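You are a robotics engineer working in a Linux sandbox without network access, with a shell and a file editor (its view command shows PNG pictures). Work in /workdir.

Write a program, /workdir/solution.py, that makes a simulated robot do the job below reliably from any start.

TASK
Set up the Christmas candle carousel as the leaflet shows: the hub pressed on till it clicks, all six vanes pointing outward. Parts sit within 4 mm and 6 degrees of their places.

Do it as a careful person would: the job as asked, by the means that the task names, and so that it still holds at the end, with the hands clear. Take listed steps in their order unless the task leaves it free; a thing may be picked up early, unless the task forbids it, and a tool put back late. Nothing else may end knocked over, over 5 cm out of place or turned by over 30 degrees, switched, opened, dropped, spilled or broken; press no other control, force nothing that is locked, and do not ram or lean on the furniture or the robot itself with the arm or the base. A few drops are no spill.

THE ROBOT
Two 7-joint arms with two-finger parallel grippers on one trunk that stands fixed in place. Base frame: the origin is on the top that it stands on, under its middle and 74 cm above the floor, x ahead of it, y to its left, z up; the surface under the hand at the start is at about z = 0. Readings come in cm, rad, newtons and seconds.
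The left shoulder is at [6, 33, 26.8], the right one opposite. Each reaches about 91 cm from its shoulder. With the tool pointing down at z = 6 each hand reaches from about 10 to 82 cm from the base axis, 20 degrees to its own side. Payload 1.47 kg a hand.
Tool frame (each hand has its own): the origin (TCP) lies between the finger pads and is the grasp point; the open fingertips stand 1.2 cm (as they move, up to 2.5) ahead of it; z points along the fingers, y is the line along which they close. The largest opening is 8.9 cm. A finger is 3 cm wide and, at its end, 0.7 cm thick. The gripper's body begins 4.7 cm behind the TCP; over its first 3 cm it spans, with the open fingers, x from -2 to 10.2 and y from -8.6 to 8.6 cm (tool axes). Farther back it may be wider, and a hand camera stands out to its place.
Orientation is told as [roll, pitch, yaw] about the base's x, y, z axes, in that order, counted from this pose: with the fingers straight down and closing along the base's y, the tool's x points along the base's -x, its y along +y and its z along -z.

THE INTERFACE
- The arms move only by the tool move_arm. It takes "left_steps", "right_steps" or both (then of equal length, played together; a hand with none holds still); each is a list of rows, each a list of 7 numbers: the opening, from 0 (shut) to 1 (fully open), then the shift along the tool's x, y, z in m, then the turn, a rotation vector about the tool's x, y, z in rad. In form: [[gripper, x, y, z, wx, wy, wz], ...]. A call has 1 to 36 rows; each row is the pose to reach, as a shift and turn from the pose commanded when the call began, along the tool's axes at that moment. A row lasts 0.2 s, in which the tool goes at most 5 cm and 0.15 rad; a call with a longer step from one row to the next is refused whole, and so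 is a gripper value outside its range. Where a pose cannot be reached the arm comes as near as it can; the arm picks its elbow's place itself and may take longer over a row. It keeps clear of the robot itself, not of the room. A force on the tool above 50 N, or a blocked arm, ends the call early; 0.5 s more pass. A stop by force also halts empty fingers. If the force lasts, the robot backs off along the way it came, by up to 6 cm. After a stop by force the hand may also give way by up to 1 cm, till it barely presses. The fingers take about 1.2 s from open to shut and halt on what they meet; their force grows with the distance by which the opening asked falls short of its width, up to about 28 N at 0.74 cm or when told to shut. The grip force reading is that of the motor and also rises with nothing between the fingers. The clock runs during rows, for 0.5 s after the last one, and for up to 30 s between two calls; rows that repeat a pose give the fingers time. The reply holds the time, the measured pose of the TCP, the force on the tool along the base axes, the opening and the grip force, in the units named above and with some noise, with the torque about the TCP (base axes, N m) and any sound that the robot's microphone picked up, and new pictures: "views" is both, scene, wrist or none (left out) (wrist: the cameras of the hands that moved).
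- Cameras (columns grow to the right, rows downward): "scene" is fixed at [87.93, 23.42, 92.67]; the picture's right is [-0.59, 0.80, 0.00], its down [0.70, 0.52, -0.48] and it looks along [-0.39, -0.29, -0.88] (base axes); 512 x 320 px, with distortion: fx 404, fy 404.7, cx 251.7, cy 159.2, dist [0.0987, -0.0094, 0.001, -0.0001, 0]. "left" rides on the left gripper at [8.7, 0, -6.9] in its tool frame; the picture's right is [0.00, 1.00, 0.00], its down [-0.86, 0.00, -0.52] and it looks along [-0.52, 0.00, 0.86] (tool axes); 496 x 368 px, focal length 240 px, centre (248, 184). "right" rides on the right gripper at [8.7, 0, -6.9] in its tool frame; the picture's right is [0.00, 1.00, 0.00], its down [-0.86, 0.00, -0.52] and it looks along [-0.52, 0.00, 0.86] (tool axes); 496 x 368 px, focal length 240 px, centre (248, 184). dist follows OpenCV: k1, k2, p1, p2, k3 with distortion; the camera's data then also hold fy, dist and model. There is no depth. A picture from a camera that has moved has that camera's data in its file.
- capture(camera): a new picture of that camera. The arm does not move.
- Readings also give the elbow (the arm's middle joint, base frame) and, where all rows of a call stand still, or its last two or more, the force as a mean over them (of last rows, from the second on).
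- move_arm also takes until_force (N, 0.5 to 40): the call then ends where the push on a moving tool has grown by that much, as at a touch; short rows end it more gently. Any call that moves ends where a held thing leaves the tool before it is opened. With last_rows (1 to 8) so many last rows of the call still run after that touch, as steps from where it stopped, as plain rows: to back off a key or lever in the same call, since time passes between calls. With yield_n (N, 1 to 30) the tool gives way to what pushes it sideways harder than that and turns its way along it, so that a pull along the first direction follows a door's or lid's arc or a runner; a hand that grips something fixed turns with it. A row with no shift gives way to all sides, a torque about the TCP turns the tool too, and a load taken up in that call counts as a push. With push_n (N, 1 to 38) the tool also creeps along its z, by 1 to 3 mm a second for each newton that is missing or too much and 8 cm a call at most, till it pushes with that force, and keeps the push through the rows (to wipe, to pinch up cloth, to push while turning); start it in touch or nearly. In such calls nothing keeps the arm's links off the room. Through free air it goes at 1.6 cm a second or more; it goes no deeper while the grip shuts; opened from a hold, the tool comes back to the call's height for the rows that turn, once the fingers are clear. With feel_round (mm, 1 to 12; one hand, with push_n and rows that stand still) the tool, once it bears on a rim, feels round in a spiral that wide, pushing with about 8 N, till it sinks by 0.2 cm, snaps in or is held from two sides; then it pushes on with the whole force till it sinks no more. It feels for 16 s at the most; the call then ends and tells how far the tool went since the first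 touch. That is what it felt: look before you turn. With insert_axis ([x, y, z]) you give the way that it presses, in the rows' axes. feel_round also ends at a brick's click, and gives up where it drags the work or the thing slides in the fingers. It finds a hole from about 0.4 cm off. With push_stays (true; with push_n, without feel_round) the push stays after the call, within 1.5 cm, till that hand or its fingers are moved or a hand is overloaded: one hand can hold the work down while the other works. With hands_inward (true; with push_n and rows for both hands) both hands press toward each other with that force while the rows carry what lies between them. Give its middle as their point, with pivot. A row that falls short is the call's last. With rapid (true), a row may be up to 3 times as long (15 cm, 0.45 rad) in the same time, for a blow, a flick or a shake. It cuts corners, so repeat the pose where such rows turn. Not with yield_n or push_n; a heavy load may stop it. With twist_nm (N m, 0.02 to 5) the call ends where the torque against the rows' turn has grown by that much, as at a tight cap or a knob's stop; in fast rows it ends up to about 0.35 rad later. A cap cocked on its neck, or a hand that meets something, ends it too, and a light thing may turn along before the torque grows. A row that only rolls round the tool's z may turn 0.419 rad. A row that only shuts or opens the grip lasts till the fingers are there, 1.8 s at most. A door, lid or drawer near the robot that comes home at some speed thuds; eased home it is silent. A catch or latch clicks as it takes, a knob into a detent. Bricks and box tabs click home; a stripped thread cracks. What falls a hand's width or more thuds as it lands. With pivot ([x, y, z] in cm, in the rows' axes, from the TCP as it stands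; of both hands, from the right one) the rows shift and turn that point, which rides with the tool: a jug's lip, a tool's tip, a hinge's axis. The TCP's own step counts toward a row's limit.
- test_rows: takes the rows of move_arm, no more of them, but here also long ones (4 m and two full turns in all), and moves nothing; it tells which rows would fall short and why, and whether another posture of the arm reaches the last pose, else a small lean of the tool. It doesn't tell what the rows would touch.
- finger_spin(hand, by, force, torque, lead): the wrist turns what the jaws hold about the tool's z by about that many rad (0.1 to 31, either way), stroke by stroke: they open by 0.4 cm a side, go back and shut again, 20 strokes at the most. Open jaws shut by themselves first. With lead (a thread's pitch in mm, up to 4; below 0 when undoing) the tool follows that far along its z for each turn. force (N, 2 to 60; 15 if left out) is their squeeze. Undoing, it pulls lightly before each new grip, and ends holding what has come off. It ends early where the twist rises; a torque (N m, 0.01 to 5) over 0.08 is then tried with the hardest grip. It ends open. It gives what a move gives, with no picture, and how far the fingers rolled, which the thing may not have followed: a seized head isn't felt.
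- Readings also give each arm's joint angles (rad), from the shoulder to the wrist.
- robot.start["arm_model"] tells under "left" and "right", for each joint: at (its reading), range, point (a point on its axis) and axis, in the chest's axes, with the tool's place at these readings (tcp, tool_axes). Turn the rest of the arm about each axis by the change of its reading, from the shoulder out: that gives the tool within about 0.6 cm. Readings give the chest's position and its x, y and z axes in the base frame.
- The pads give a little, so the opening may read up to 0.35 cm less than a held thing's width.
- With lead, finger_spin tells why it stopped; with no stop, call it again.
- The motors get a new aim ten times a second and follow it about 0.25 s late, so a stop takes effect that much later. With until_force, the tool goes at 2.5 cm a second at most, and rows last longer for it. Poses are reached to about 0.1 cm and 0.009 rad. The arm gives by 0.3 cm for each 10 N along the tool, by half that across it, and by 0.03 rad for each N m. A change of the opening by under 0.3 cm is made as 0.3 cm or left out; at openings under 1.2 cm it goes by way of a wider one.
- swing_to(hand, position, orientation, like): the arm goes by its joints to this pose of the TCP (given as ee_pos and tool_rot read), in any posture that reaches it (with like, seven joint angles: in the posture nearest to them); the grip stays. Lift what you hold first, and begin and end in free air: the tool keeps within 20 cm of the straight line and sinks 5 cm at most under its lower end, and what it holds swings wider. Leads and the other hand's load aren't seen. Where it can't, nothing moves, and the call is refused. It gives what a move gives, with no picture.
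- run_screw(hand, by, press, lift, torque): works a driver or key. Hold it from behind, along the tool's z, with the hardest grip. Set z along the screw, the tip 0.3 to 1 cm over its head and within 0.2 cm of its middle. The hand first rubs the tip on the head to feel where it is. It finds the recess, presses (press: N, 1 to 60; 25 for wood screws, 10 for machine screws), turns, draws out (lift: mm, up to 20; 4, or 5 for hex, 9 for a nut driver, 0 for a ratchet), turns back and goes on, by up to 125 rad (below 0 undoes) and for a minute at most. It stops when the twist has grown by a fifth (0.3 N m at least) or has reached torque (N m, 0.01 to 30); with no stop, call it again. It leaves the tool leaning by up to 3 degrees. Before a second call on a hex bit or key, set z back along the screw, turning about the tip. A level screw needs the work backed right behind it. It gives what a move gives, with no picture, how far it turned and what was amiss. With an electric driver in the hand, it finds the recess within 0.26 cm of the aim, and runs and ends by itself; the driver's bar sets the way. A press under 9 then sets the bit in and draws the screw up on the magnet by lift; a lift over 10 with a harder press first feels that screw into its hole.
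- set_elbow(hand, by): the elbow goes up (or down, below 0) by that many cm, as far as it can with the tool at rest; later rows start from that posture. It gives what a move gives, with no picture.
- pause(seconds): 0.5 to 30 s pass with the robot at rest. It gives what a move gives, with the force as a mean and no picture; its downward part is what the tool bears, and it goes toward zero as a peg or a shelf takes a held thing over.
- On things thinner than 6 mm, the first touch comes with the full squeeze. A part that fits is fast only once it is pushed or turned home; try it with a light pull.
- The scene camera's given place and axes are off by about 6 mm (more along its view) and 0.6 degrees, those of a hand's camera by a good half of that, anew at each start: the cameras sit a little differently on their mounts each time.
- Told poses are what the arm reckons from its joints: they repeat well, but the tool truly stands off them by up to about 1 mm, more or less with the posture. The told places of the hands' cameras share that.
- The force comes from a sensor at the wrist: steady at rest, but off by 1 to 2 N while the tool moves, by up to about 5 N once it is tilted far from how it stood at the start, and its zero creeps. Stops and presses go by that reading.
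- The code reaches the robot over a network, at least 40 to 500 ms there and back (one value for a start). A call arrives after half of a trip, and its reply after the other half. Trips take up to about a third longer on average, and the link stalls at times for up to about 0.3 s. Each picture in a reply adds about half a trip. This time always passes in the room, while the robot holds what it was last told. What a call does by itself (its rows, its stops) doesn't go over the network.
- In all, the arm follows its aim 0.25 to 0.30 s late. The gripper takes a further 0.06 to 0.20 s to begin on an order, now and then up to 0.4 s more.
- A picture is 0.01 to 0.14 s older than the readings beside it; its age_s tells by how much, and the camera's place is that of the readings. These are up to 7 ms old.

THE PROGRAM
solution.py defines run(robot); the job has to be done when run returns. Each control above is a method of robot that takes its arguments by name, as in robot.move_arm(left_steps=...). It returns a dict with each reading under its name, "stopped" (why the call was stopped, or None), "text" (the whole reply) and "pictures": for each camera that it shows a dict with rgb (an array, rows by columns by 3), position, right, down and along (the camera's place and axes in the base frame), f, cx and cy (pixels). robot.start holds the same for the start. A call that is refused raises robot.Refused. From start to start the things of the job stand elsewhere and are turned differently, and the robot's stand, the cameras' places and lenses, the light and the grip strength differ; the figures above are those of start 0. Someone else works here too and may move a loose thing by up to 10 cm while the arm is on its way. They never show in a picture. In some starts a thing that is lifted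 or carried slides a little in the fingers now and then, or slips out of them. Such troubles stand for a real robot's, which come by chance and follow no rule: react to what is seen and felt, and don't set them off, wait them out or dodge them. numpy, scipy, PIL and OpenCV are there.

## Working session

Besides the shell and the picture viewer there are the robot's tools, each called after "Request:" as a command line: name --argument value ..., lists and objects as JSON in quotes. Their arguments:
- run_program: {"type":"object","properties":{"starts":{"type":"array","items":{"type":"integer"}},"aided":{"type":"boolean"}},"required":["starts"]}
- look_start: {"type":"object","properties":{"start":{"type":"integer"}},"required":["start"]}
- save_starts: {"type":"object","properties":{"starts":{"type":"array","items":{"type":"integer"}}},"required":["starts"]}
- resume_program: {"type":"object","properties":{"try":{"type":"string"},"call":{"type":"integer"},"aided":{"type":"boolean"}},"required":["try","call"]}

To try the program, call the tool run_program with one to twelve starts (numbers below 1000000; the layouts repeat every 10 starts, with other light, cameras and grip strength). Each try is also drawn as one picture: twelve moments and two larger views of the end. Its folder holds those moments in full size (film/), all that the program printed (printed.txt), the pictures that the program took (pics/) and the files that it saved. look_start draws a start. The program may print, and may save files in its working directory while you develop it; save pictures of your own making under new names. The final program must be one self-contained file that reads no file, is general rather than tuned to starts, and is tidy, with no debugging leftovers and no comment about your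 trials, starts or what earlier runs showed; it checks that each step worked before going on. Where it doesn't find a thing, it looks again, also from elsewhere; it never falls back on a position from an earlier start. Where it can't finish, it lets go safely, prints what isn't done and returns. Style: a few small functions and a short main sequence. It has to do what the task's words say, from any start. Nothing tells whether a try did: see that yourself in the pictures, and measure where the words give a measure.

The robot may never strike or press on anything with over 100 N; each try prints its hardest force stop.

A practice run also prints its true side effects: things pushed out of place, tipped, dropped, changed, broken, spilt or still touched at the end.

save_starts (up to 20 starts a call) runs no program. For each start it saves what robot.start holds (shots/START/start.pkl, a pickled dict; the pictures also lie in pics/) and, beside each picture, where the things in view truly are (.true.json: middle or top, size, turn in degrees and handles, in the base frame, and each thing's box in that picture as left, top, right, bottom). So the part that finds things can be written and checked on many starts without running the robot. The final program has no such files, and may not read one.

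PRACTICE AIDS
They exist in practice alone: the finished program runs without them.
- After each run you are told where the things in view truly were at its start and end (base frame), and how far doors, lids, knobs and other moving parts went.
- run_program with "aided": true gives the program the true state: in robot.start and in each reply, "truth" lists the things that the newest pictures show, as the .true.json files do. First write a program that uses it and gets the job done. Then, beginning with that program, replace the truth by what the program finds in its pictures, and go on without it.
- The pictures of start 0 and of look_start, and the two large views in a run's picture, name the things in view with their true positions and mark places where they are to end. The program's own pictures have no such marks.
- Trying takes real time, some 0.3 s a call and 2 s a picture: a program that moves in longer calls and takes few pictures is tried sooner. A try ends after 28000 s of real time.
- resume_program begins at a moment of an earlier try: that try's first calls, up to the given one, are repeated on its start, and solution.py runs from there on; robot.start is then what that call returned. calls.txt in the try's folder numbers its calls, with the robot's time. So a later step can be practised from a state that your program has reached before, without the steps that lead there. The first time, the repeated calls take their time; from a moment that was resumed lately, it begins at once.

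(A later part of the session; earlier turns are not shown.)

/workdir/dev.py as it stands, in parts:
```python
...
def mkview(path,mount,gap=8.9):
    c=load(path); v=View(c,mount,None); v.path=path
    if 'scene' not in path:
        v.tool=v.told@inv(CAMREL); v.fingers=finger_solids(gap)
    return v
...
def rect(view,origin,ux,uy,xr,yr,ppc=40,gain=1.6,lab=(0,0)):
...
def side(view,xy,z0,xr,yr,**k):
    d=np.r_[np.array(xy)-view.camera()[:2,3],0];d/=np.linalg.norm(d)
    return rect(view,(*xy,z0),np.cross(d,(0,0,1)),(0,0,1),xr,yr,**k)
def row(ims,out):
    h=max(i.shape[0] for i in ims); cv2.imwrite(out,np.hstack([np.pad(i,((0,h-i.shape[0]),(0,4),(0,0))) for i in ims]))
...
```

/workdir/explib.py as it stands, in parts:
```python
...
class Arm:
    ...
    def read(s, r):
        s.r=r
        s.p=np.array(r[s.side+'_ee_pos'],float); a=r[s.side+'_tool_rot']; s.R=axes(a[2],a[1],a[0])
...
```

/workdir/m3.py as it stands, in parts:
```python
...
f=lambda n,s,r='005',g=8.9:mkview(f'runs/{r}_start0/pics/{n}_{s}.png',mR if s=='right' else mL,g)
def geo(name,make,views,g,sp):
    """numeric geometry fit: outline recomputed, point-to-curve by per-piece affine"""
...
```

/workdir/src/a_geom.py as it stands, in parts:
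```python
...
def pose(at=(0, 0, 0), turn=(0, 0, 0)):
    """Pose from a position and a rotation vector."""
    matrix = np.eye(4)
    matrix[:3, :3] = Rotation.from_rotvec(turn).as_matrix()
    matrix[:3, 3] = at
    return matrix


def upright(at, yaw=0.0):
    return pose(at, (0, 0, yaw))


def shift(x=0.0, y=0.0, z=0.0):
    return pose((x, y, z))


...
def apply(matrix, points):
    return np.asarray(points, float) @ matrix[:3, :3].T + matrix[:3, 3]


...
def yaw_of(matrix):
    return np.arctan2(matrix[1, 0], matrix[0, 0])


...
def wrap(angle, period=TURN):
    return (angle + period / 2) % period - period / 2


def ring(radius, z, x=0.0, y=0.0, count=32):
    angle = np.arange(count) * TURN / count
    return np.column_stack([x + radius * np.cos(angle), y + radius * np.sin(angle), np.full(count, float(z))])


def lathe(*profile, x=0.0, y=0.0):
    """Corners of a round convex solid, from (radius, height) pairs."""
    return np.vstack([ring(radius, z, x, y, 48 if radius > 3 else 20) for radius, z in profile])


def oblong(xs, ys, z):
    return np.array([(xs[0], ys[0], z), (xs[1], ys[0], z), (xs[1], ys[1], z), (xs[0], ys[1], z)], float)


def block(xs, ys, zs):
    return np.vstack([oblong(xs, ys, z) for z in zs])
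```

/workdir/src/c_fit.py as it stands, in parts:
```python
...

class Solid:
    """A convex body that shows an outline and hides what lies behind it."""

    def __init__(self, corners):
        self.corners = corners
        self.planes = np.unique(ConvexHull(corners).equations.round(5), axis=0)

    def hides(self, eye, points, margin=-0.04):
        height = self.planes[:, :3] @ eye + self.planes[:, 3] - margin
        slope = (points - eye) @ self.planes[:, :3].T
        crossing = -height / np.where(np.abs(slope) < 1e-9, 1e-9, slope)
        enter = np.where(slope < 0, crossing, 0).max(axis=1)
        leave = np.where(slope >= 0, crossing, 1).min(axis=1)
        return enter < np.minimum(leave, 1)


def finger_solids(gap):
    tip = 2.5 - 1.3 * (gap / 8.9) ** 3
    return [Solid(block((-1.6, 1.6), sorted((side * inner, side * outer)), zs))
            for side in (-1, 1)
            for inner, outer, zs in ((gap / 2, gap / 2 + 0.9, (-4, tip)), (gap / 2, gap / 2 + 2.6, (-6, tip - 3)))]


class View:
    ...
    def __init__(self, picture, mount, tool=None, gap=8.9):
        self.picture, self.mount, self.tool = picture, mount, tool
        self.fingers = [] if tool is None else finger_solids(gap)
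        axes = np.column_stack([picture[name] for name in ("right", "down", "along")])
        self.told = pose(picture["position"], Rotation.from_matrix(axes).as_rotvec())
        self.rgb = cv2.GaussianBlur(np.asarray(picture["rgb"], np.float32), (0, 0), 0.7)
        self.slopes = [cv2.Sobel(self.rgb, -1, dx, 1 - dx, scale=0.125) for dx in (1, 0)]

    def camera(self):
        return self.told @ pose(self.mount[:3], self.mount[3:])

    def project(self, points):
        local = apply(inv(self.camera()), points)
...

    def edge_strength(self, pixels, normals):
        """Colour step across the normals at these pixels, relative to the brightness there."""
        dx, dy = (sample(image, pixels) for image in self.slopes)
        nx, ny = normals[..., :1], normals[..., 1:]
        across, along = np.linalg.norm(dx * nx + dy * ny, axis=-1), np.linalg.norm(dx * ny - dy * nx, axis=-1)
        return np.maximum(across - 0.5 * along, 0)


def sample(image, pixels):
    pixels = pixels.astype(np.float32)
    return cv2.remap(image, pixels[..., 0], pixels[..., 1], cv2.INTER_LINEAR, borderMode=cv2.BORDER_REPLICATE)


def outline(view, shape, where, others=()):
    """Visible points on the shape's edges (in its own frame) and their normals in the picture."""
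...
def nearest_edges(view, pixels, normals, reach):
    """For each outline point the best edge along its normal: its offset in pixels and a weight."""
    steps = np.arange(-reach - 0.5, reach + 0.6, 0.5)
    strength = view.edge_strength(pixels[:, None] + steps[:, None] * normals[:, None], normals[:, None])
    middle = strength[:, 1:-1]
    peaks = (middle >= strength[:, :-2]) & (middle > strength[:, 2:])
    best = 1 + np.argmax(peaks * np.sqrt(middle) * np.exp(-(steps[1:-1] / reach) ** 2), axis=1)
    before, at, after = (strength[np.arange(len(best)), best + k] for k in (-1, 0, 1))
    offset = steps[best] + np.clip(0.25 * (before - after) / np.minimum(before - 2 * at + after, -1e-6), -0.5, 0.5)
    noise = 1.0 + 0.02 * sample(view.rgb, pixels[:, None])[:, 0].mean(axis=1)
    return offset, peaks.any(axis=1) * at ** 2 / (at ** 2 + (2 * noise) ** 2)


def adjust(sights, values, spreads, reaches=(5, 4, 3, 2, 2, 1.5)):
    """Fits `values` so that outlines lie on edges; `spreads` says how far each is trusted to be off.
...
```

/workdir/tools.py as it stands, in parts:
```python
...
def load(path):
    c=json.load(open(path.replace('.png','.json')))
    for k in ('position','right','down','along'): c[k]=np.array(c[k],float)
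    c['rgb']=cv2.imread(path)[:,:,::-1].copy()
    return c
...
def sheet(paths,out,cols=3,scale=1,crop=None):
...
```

View /workdir/v/b.png

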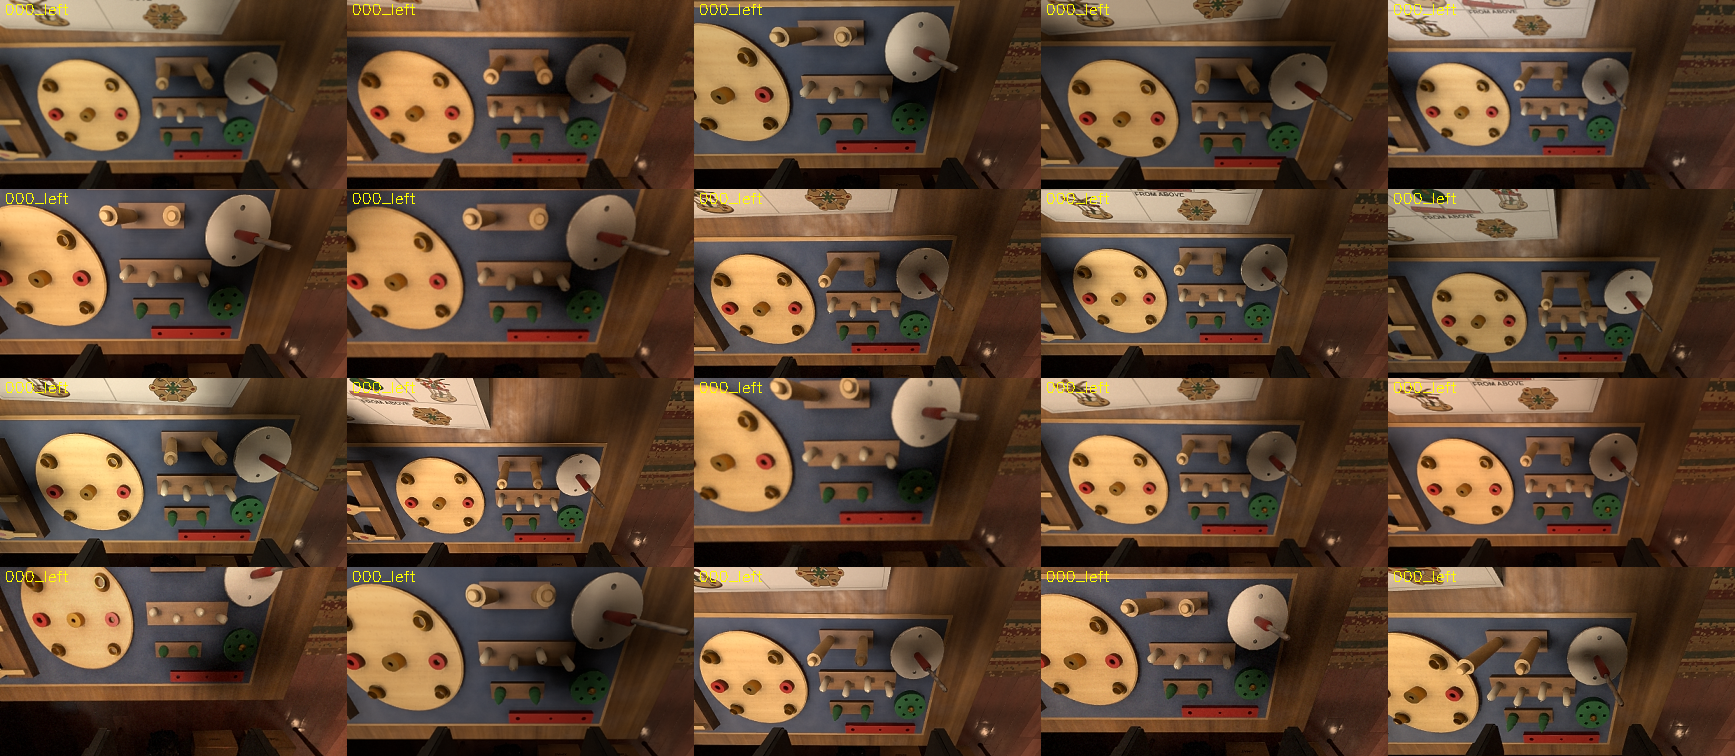

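```bash
cd /workdir; cat > m5.py <<'EOF'
from dev import *
exec(open('m3.py').read().split('out=[]')[0])
VS=[f(n,'right') for n in ('006','009','011','014','016','019','038')]+[f('029','right','004'),f('032','right','004')]+[f(n,'left') for n in ('024','027','029','032','034')]
def base(g):
    o=[lathe((g['R'],g['z0']),(g['R'],g['z1'])),lathe((g['R']-.2,g['z1']),(g['R2'],g['zt'])),ring(g['R2'],g['zt']),lathe((g['rb'],g['zt']),(g['rb'],g['zb'])),ring(g['rb'],g['zb']),ring(g['hb'],g['zb'])]
    for s in(-1,1):
        y=s*g['ds'];o+=[lathe((g['rs'],g['zt']),(g['rs'],g['zs']),y=y),ring(g['rs'],g['zs'],0,y),ring(g['hs'],g['zs'],0,y)]
        for t in(-1,1):
            x,y=t*g['dc'],s*g['dc'];o+=[lathe((g['rf'],g['zf0']),(g['rf'],g['zf']),x=x,y=y),lathe((g['rc'],g['zf']),(g['rc'],g['zc']),x=x,y=y),ring(g['hc'],g['zc'],x,y)]
    return [c+(g['x'],g['y'],0) for c in o]
out=geo('base',base,[VS[8],VS[6]]+VS[:6]+VS[7:8]+VS[9:],dict(x=46.8,y=-13.52,R=11.5,z0=1.1,z1=2.55,R2=11.1,zt=2.85,rb=1.37,zb=5.28,hb=.38,ds=7.5,rs=1.37,zs=4.46,hs=.54,dc=6.5,rf=1.6,zf0=3.0,zf=3.25,rc=1.0,zc=4.63,hc=.78),{'*':.15})
def pil(g): return [lathe((g['r'],2.7),(g['r'],12.5),x=g['x'],y=g['y']),lathe((g['rc'],13.6),(g['rc'],g['zc']),x=g['x'],y=g['y']),ring(g['rc'],g['zc'],g['x'],g['y']),lathe((g['rp'],g['zc']),(g['rp'],g['zp']-.25),(g['rp']*.7,g['zp']),x=g['x'],y=g['y'])]
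geo('pil',pil,[f('066','left',g=4),f('041','left',g=4.5),f('038','right'),f('024','right','004'),f('108','left',g=3.5),f('009','right'),f('016','right')],dict(x=36.8,y=4.5,r=.86,rc=.9,zc=14.55,rp=.5,zp=15.9),{'*':.15})
def can(g): return [lathe((g['r'],3),(g['r'],g['z1']),x=g['x'],y=g['y']),lathe((g['r'],g['z1']),(g['r2'],g['z2']),x=g['x'],y=g['y'])]
geo('can',can,[f('108','left',g=3.5),f('076','left','004'),f('038','right'),f('066','left',g=4),f('096','left',g=2.4),f('009','right')],dict(x=46.5,y=7.5,r=.7,z1=7.5,r2=.2,z2=8.2),{'*':.15})
def tre(g):
    k=dict(x=g['x'],y=g['y']);return [lathe((g['r0'],g['z0']),(g['r0'],g['z1']),**k),lathe((g['r1'],g['z1']),(g['r1']*.62,g['z2']),**k),lathe((g['r2'],g['z2']),(g['r2']*.5,g['z3']),**k),lathe((g['r3'],g['z3']),(.05,g['z4']),**k)]
geo('tree',tre,[f('071','left','004'),f('087','left',g=4.5),f('038','right'),f('066','left','004'),f('108','left',g=3.5),f('063','left','004'),f('128','left')],dict(x=53.8,y=11.5,r0=1.15,z0=2.2,z1=3.4,r1=1.2,z2=4.5,r2=1.0,z3=5.6,r3=.72,z4=7.2),{'*':.15})
def peg(g): return [block((g['x']-g['h'],g['x']+g['h']),(g['y']-g['h'],g['y']+g['h']),(g['z0'],g['z1'])),block((g['x']-.6,g['x']+.6),(-35,g['e']),(g['z1'],g['z2']))]
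geo('peg',peg,[f('176','right',g=1.2)],dict(x=48.3,y=-30.1,h=.33,z0=5.08,z1=6.4,z2=7.55,e=-29.5),{'*':.1,'z0':0,'z1':0,'z2':0})
geo('rackhole',lambda g:[ring(g['r'],3.62,g['x'],g['y'])],[f('176','right',g=1.2)],dict(x=48.3,y=-30.1,r=.4),{'*':.3})
row([side(VS[8],(53.3,-7),0,(-2.5,2.5),(2,6.5),ppc=60),rect(VS[8],(58.3,-13.5,0),(0,1,0),(0,0,1),(-2,2),(0,4.5),ppc=60),side(VS[6],(46.8,-13.5),0,(-2,2),(2,6.5),ppc=60)]+out[:2],'v/a.png')
EOF
python3 m5.py
python3 - <<'EOF'
from tools import *
# leaflet foot line in each layout, from the scene pictures
sheet([f'shots/{i}/pics/000_scene.png' for i in (1,9,11,19,21,29)],'v/b.png',3)
EOF
```

```text
base {'x': 46.787, 'y': -13.546, 'R': 11.559, 'z0': 1.297, 'z1': 2.585, 'R2': 11.291, 'zt': 3.107, 'rb': 1.374, 'zb': 5.302, 'hb': 0.381, 'ds': 7.512, 'rs': 1.375, 'zs': 4.472, 'hs': 0.522, 'dc': 6.509, 'rf': 1.588, 'zf0': 3.0, 'zf': 3.325, 'rc': 0.844, 'zc': 4.666, 'hc': 0.829} 0.71
pil {'x': 36.767, 'y': 4.486, 'r': 0.869, 'rc': 0.892, 'zc': 14.472, 'rp': 0.493, 'zp': 15.894} 0.62
can {'x': 46.503, 'y': 7.449, 'r': 0.688, 'z1': 7.484, 'r2': 0.196, 'z2': 8.227} 0.68
tree {'x': 53.741, 'y': 11.488, 'r0': 1.191, 'z0': 2.248, 'z1': 3.414, 'r1': 1.244, 'z2': 4.408, 'r2': 1.045, 'z3': 5.593, 'r3': 0.788, 'z4': 7.264} 0.66
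peg {'x': 48.264, 'y': -30.142, 'h': 0.358, 'z0': 5.08, 'z1': 6.4, 'z2': 7.55, 'e': -29.599} 0.78
rackhole {'x': 48.247, 'y': -30.076, 'r': 0.347} 0.97
```

View /workdir/v/a.png

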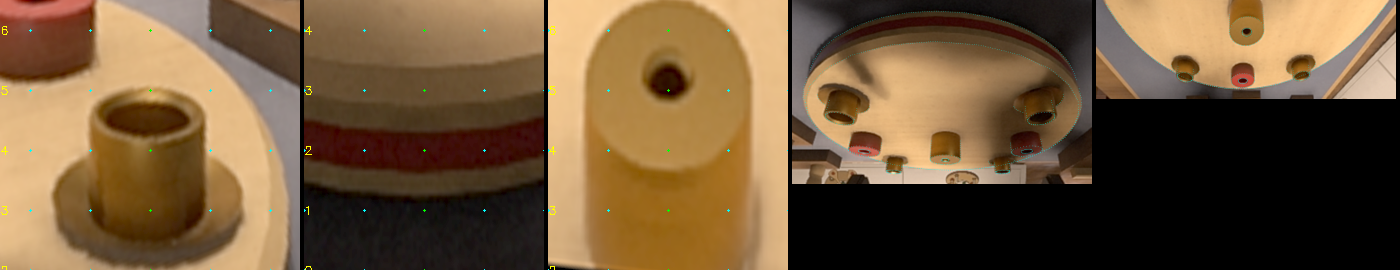

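```bash
cd /workdir; python3 - <<'EOF'
s=open('src/c_fit.py').read()
i=s.index('class Solid');j=s.index('def finger_solids')
solid=s[i:j]; s=s[:i]+s[j:]
s=s.replace('''        self.slopes = [cv2.Sobel(self.rgb, -1, dx, 1 - dx, scale=0.125) for dx in (1, 0)]
''','''        self.slopes = [cv2.Sobel(self.rgb, -1, dx, 1 - dx, scale=0.125) for dx in (1, 0)]
        self.hue = -np.diff(np.log(self.rgb + 3), axis=2)
        self.clear = np.pad(np.ones(np.array(self.rgb.shape[:2]) - 4, np.float32), 2)
        for finger in self.fingers:
            cv2.fillConvexPoly(self.clear, cv2.convexHull(self.project(apply(tool, finger.corners)).astype(np.int32)), 0)
''')
s=s.replace('''    def edge_strength(self, pixels, normals):
        """Colour step across the normals at these pixels, relative to the brightness there."""
''','''    def likeness(self, pixels, colour):
        """From 0 to 1: how well these pixels have the colour."""
        hue, (low, high) = sample(self.hue, pixels), np.array(COLOURS[colour])
        return np.clip(1 - np.maximum(low - hue, hue - high).max(axis=-1) / 0.08, 0, 1)

    def edge_strength(self, pixels, normals):
        """Colour step across the normals at these pixels."""
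''')
s=s.replace('''        return np.maximum(across - 0.5 * along, 0)

''','''        return np.maximum(across - 0.5 * along, 0)

    def edge_weight(self, pixels, strength):
        """From 0 to 1: how far a step of this strength stands out of the grain."""
        grain = 2.0 + 0.04 * sample(self.rgb, pixels).mean(axis=-1)
        return strength ** 2 / (strength ** 2 + grain ** 2)

''')
s=s.replace('''    pixels = pixels.astype(np.float32)
    return cv2.remap(image, pixels[..., 0], pixels[..., 1], cv2.INTER_LINEAR, borderMode=cv2.BORDER_REPLICATE)
''','''    flat = pixels.reshape(-1, 1, 2).astype(np.float32)
    values = [cv2.remap(image, flat[i:i + 30000], None, cv2.INTER_LINEAR, borderMode=cv2.BORDER_REPLICATE)
              for i in range(0, len(flat), 30000)]
    return np.concatenate(values).reshape(pixels.shape[:-1] + image.shape[2:])
''')
s=s.replace('''    noise = 1.0 + 0.02 * sample(view.rgb, pixels[:, None])[:, 0].mean(axis=1)
    return offset, peaks.any(axis=1) * at ** 2 / (at ** 2 + (2 * noise) ** 2)
''','''    return offset, peaks.any(axis=1) * view.edge_weight(pixels, at)
''')
s+='''def refine(shape, views, where, spreads, others=(), about=None, **options):
    """Improves a pose. `spreads` are three shifts and three turns in the frame `about` (default: its own)."""
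    about = where if about is None else about
    rest = inv(about) @ where

    def moved(values):
        return about @ pose(values[:3], values[3:]) @ rest

    values, share = adjust(lambda values: [(view, shape, moved(values), others) for view in views],
                           np.zeros(6), spreads, **options)
    return moved(values), share


# ---------------------------------------------------------------- finding

def placed_points(spots, points):
    """Points of a shape for each of the spots (x, y, z, yaw)."""
    cos, sin = np.cos(spots[:, 3:]), np.sin(spots[:, 3:])
    x, y, z = np.transpose(points)
    return spots[:, None, :3] + np.stack([cos * x - sin * y, sin * x + cos * y, z + 0 * cos], axis=-1)


def colour_scores(views, spots, colour, points):
    total, seen = 0, 0
    for view in views:
        pixels = view.project(placed_points(spots, points))
        clear = sample(view.clear, pixels)
        total, seen = total + (clear * view.likeness(pixels, colour)).sum(axis=1), seen + clear.sum(axis=1)
    return total / np.maximum(seen, len(points))


def edge_scores(views, spots, shape):
    """How well the outline meets edges at each spot; spots that lie close together share one outline."""
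    total, seen = np.zeros(len(spots)), np.zeros(len(spots))
    tiles = np.unique(np.round(spots / (6, 6, 1, 0.4)), axis=0, return_inverse=True)[1].ravel()
    for members in (np.flatnonzero(tiles == tile) for tile in range(tiles.max() + 1)):
        middle = spots[members].mean(axis=0)
        for view in views:
            points, normals = outline(view, shape, upright(middle[:3], middle[3]))
            if len(points) > 8:
                every = 1 + len(points) // 60
                pixels = view.project(placed_points(spots[members], points[::every]))
                total[members] += every * view.edge_weight(pixels, view.edge_strength(pixels, normals[::every])).sum(axis=1)
                seen[members] += len(points)
    return total / np.maximum(seen, 40)


def search(shape, views, around, reach, count=1):
    """Poses of up to `count` parts of this shape that stand within `reach` (x, y) of a point, best first."""
    step = shape.step
    yaws = np.arange(0, shape.period - 0.01, rad(6)) if shape.period else [0.0]
    spots = np.stack(np.meshgrid(*(around[i] + np.arange(-reach[i], reach[i], step) for i in (0, 1)),
                                 [shape.rest], yaws), axis=-1).reshape(-1, 4)
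    scores = np.ones(len(spots))
    for colour, least, points in shape.probes:
        score = colour_scores(views, spots, colour, points)
        spots, scores = spots[score > least], (scores * score)[score > least]
        if not len(spots):
            return []
    scores = scores ** 0.3 * edge_scores(views, spots, shape)
    found = []
    for _ in range(count + 2):
        if len(spots):
            best = spots[np.argmax(scores)]
            where, share = refine(shape, views, upright(best[:3], best[3]), shape.flat(0.4, 0.08))
            found += [(share, where)] if share > 0.4 else []
            apart = np.linalg.norm(spots[:, :2] - best[:2], axis=1) > shape.spacing
            spots, scores = spots[apart], scores[apart]
    return [where for _, where in sorted(found, key=lambda item: -item[0])[:count]]


'''
open('src/c_fit.py','w').write(s)
open('src/b_parts.py','w').write('''# ---------------------------------------------------------------- the parts

# Lower and upper bounds of log(red / green) and log(green / blue).
COLOURS = {"wood": ((0.18, 0.40), (0.50, 0.80)), "mat": ((-0.20, -0.30), (0.12, 0.08)),
           "red": ((0.52, -0.20), (2.50, 0.90)), "green": ((-2.00, 0.20), (-0.05, 2.00)),
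           "ivory": ((0.08, 0.14), (0.32, 0.38))}


'''+solid+'''class Shape:
    """A kind of part, with its origin at its foot.

    marks: rims and holes on its faces. probes: (colour, least share, points) by which it is searched for.
    period: the turn after which it looks the same, 0 if it is round. rest: height of its foot in the kit.
    grip, width, lean: where the TCP goes, the width there, and the tool's pitch.
    depth: how far it goes into or over its seat.
    """

    def __init__(self, name, solids, marks, probes, period, rest, spacing, step=0.3,
                 grip=None, width=0.0, lean=0.0, depth=0.0):
        self.name, self.solids, self.marks = name, [Solid(corners) for corners in solids], marks
        self.probes, self.period, self.rest, self.spacing, self.step = probes, period, rest, spacing, step
        self.grip, self.width, self.lean, self.depth = grip, width, lean, depth
        self.points = surface_points(self.solids)
        self.height = self.points[:, 2].max()

    def flat(self, slide, turn):
        """Spreads for a part that stands level."""
        return slide, slide, 0, 0, 0, turn if self.period else 0

    def free(self, slide, rise, tilt, turn):
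        return slide, slide, rise, tilt, tilt, turn if self.period else 0


def surface_points(solids):
    """Corners, with points between them on the solids that have few."""
    clouds = [solid.corners for solid in solids]
    between = [(part * cloud[:, None] + (1 - part) * cloud).reshape(-1, 3)
               for cloud in clouds if len(cloud) <= 16 for part in (0.1, 0.2, 0.3, 0.4, 0.5)]
    return np.unique(np.vstack(clouds + between).round(1), axis=0)


def on_axis(*heights):
    return [(0, 0, z) for z in heights]


SOCKETS = [(0, -7.5), (0, 7.5)]
CUPS = [(x, y) for x in (6.5, -6.5) for y in (-6.5, 6.5)]
BASE = Shape(
    "base",
    [lathe((11.53, 0.2), (11.53, 1.7), (11.25, 2.1)), lathe((1.38, 2.1), (1.38, 4.3))]
    + [lathe((1.38, 2.1), (1.38, 3.47), x=x, y=y) for x, y in SOCKETS]
    + [lathe((r, low), (r, high), x=x, y=y) for x, y in CUPS for r, low, high in ((1.59, 2.1, 2.3), (0.95, 2.3, 3.66))],
    [ring(1.38, 4.3), ring(0.38, 4.3, count=12)] + [ring(r, 3.47, x, y, 16) for x, y in SOCKETS for r in (1.38, 0.53)],
    [("red", 0.3, [(dx, y, 3.4) for _, y in SOCKETS for dx in (-1, 1)]),
     ("wood", 0.6, ring(10, 2.1, count=6)), ("mat", 0.4, ring(13, 0, count=12))],
    period=np.pi, rest=1.0, spacing=10, step=0.6)

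TREE_HOLES = [(3.56, 0), (-3.56, 0)]
TURNTABLE = Shape(
    "turntable",
    [lathe((5.2, 2.22), (5.2, 3.15)), lathe((0.65, 3.15), (0.65, 9.95), (0.4, 10.3)),
     lathe((0.3, 10.3), (0.3, 17.2), (0.2, 17.4)), lathe((0.2, 0), (0.3, 0.2), (0.3, 2.22))],
    [ring(5.2, 3.15, count=48)] + [ring(0.36, 3.15, x, y, 12) for x, y in TREE_HOLES],
    [("red", 0.5, on_axis(6, 8.5)), ("ivory", 0.5, ring(4.4, 3.15, count=8))],
    period=np.pi, rest=1.3, spacing=6, grip=(0, 0, 15.0), width=0.6, depth=2.2)

TREE = Shape(
    "tree",
    [lathe((1.19, 0.82), (1.19, 2.0)), lathe((1.22, 2.0), (0.77, 3.05)), lathe((1.03, 3.05), (0.52, 4.2)),
     lathe((0.77, 4.2), (0.05, 5.82)), lathe((0.25, 0), (0.32, 0.15), (0.32, 0.82))], [],
    [("green", 0.7, on_axis(1.5, 2.5, 3.5, 4.5))],
    period=0, rest=1.4, spacing=2.4, grip=(0, 0, 3.85), width=2.4, lean=rad(-12), depth=0.82)

PILLAR = Shape(
    "pillar",
    [lathe((0.4, 0), (0.5, 0.2), (0.5, 1.3)), lathe((0.89, 1.3), (0.89, 2.3)), lathe((0.87, 3.2), (0.87, 11)),
     lathe((0.89, 12.2), (0.89, 13.1)), lathe((0.5, 13.1), (0.5, 14.25), (0.35, 14.5))], [ring(0.89, 13.1, count=16)],
    [("wood", 0.75, on_axis(3, 6, 9, 11, 13))],
    period=0, rest=1.4, spacing=3, grip=(0, 0, 12.3), width=1.8, depth=1.3)

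BEAM = Shape(
    "beam", [block((-9.5, 9.5), (-1.4, 1.4), (0, 1.4))],
    [oblong((-9.5, 9.5), (-1.4, 1.4), 1.4)] + [ring(r, 1.4, x, 0, 12) for r, x in ((0.52, -7.5), (0.35, 0), (0.52, 7.5))],
    [("red", 0.6, [(-8.6, 0, 1.4), (8.6, 0, 1.4)]), ("red", 0.6, [(x, 0, 1.4) for x in (-5.5, -2, 2, 5.5)])],
    period=np.pi, rest=1.0, spacing=4, step=0.5, grip=(0, 0, 2.8), width=2.8, depth=4.2)

CANDLE = Shape(
    "candle", [lathe((0.6, 0), (0.69, 0.15), (0.69, 6.48), (0.2, 7.22))], [],
    [("ivory", 0.6, on_axis(3, 4.2, 5.4, 6.5))],
    period=0, rest=1.0, spacing=2, grip=(0, 0, 6.2), width=1.4, depth=1.5)

VANE_HOLES = [upright((0, 0, 0), k * TURN / 6) @ shift(2.6) for k in range(6)]
HUB = Shape(
    "hub", [lathe((3.75, 0), (3.75, 2)), lathe((0.73, 2), (0.73, 3.17), (0.33, 3.78))],
    [ring(3.75, 2, count=48)] + [apply(hole, oblong((-0.365, 0.365), (-0.365, 0.365), 2)) for hole in VANE_HOLES],
    [("green", 0.6, ring(3.3, 2, count=6))],
    period=TURN / 6, rest=1.0, spacing=5, step=0.4, grip=(0, 0, 2.6), width=7.5, depth=1.5)

BLADE = pose((0, 0, 1.87), (-0.42, 0, 0))
BLADE_EDGE = [(4.82, 0.87), (9.12, 3.3), (10.35, 2.14), (10.85, 0.2)]
VANE = Shape(
    "vane",
    [block((-0.34, 0.34), (-0.34, 0.34), (0, 1.32)), block((-0.57, 5.12), (-0.58, 0.58), (1.32, 2.48)),
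     apply(BLADE, [(x, side * y, z) for x, y in BLADE_EDGE for side in (-1, 1) for z in (-0.12, 0.15)])],
    [oblong((-0.57, 5.12), (-0.58, 0.58), 2.48), apply(BLADE, ring(1.03, 0.15, 8.58, 0, 20))],
    [("red", 0.5, apply(BLADE, [(8.58, 0, 0.15)])),
     ("wood", 0.8, np.vstack([apply(BLADE, ring(1.7, 0.15, 8.5, 0, 6)), [(x, 0, 2.48) for x in (0, 2, 4, 5.5)]]))],
    period=TURN, rest=2.3, spacing=5, step=0.4, grip=(1.5, 0, 4.1), width=1.2, depth=1.32)


''')
EOF
cat > t_find.py <<'EOF'
from dev import *
import time
TR={'turntable':[(39.3,21.7)],'tree':[(53.8,4.5),(53.8,11.5)],'pillar':[(36.8,4.5),(36.8,11)],'beam':[(60.8,15.5)],'candle':[(45.3,3),(46.5,7.5),(45.3,12),(46.5,16.5)],'hub':[(52.8,22.5)],'vane':[(x,y) for x in(38.3,48.3,58.3) for y in(-30.07,-43.07)],'base':[(46.8,-13.5)]}
if __name__=='__main__':
  for i in range(30):
    dx=5*(i%10 in(1,9));V=[mkview(f'shots/{i}/pics/000_{s}.png',np.zeros(6)) for s in('left','right','scene')]
    t=time.time();r=search(BASE,V,(50,0),(25,45));print(i,[(w[:2,3]-(46.8+dx,-13.5),round(wrap(yaw_of(w),np.pi),3)) for w in r],round(time.time()-t,1),end=' | ')
  v=pickle.load(open('v/m1.pkl','rb'));mR,mL=v[:6].copy(),v[6:12].copy()
  f=lambda n,s,r='005',g=8.9:mkview(f'runs/{r}_start0/pics/{n}_{s}.png',mR if s=='right' else mL,g)
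  V=[f('000','left'),f('000','right'),f('041','left',g=4.5),f('087','left',g=4.5),f('011','right'),f('029','left')]
  print()
  for S in (TURNTABLE,TREE,PILLAR,BEAM,CANDLE,HUB,VANE):
    t=time.time();r=search(S,V,(46.8,-13.5),(20,48),len(TR[S.name])+1)
    print(S.name,round(time.time()-t,1),[(w[:2,3].round(2).tolist(),round(float(np.degrees(yaw_of(w)))),round(float(refine(S,V,w,S.flat(.1,.01))[1]),2)) for w in r])
EOF
python3 t_find.py
```

```text
0 [(array([ 0.026, -0.102]), np.float64(-0.002))] 2.4 | 1 [(array([ 0.221, -0.431]), np.float64(-0.003))] 1.9 | 2 [(array([ 0.719, -0.481]), np.float64(0.003))] 1.7 | 3 [(array([-0.327,  0.249]), np.float64(0.008))] 1.6 | 4 [(array([ 0.497, -0.291]), np.float64(-0.001))] 1.8 | 5 [(array([ 0.462, -0.22 ]), np.float64(0.001))] 2.2 | 6 [] 1.4 | 7 [(array([-0.082, -0.015]), np.float64(0.005))] 1.8 | 8 [] 2.2 | 9 [(array([-0.075,  0.202]), np.float64(-0.009))] 1.8 | 10 [] 1.6 | 11 [(array([0.024, 0.144]), np.float64(-0.001))] 1.9 | 12 [(array([0.81 , 0.243]), np.float64(-0.004))] 1.7 | 13 [(array([ 0.321, -0.424]), np.float64(-0.003))] 1.8 | 14 [(array([ 0.531, -0.64 ]), np.float64(-0.002))] 2.0 | 15 [(array([-0.495, -0.17 ]), np.float64(-0.0))] 1.9 | 16 [(array([ 0.189, -0.121]), np.float64(0.006))] 2.0 | 17 [(array([ 0.121, -0.009]), np.float64(0.003))] 1.7 | 18 [] 1.8 | 19 [] 1.3 | 20 [] 1.5 | 21 [(array([ 0.215, -0.493]), np.float64(0.002))] 1.5 | 22 [] 1.9 | 23 [(array([-0.18 , -0.706]), np.float64(-0.003))] 1.8 | 24 [(array([-0.25 ,  0.015]), np.float64(-0.0))] 2.0 | 25 [(array([-0.2  , -0.178]), np.float64(-0.0))] 1.6 | 26 [(array([ 0.036, -0.022]), np.float64(-0.003))] 1.7 | 27 [] 2.0 | 28 [(array([-0.086, -0.07 ]), np.float64(0.001))] 1.8 | 29 [] 1.7 | 
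turntable 5.0 [([39.32, 21.67], 0, 0.82)]
tree 0.5 [([53.83, 4.46], 0, 0.76), ([53.82, 11.5], 0, 0.51)]
pillar 1.3 [([36.79, 4.54], 0, 0.58)]
beam 1.8 [([60.83, 15.47], 90, 0.91), ([60.83, 23.15], 90, 0.6)]
candle 0.7 [([45.28, 2.97], 0, 0.57), ([46.49, 16.46], 0, 0.52), ([45.3, 11.98], 0, 0.48), ([46.49, 7.47], 0, 0.44)]
hub 1.5 [([52.86, 22.47], 30, 0.72)]
vane 7.1 [([48.23, -43.03], -90, 0.83), ([58.2, -43.0], -90, 0.8), ([38.25, -43.02], -90, 0.77), ([58.24, -30.06], -90, 0.75), ([38.27, -30.06], -90, 0.74), ([48.25, -30.07], -90, 0.73), ([58.77, -52.25], 97, 0.43)]
```

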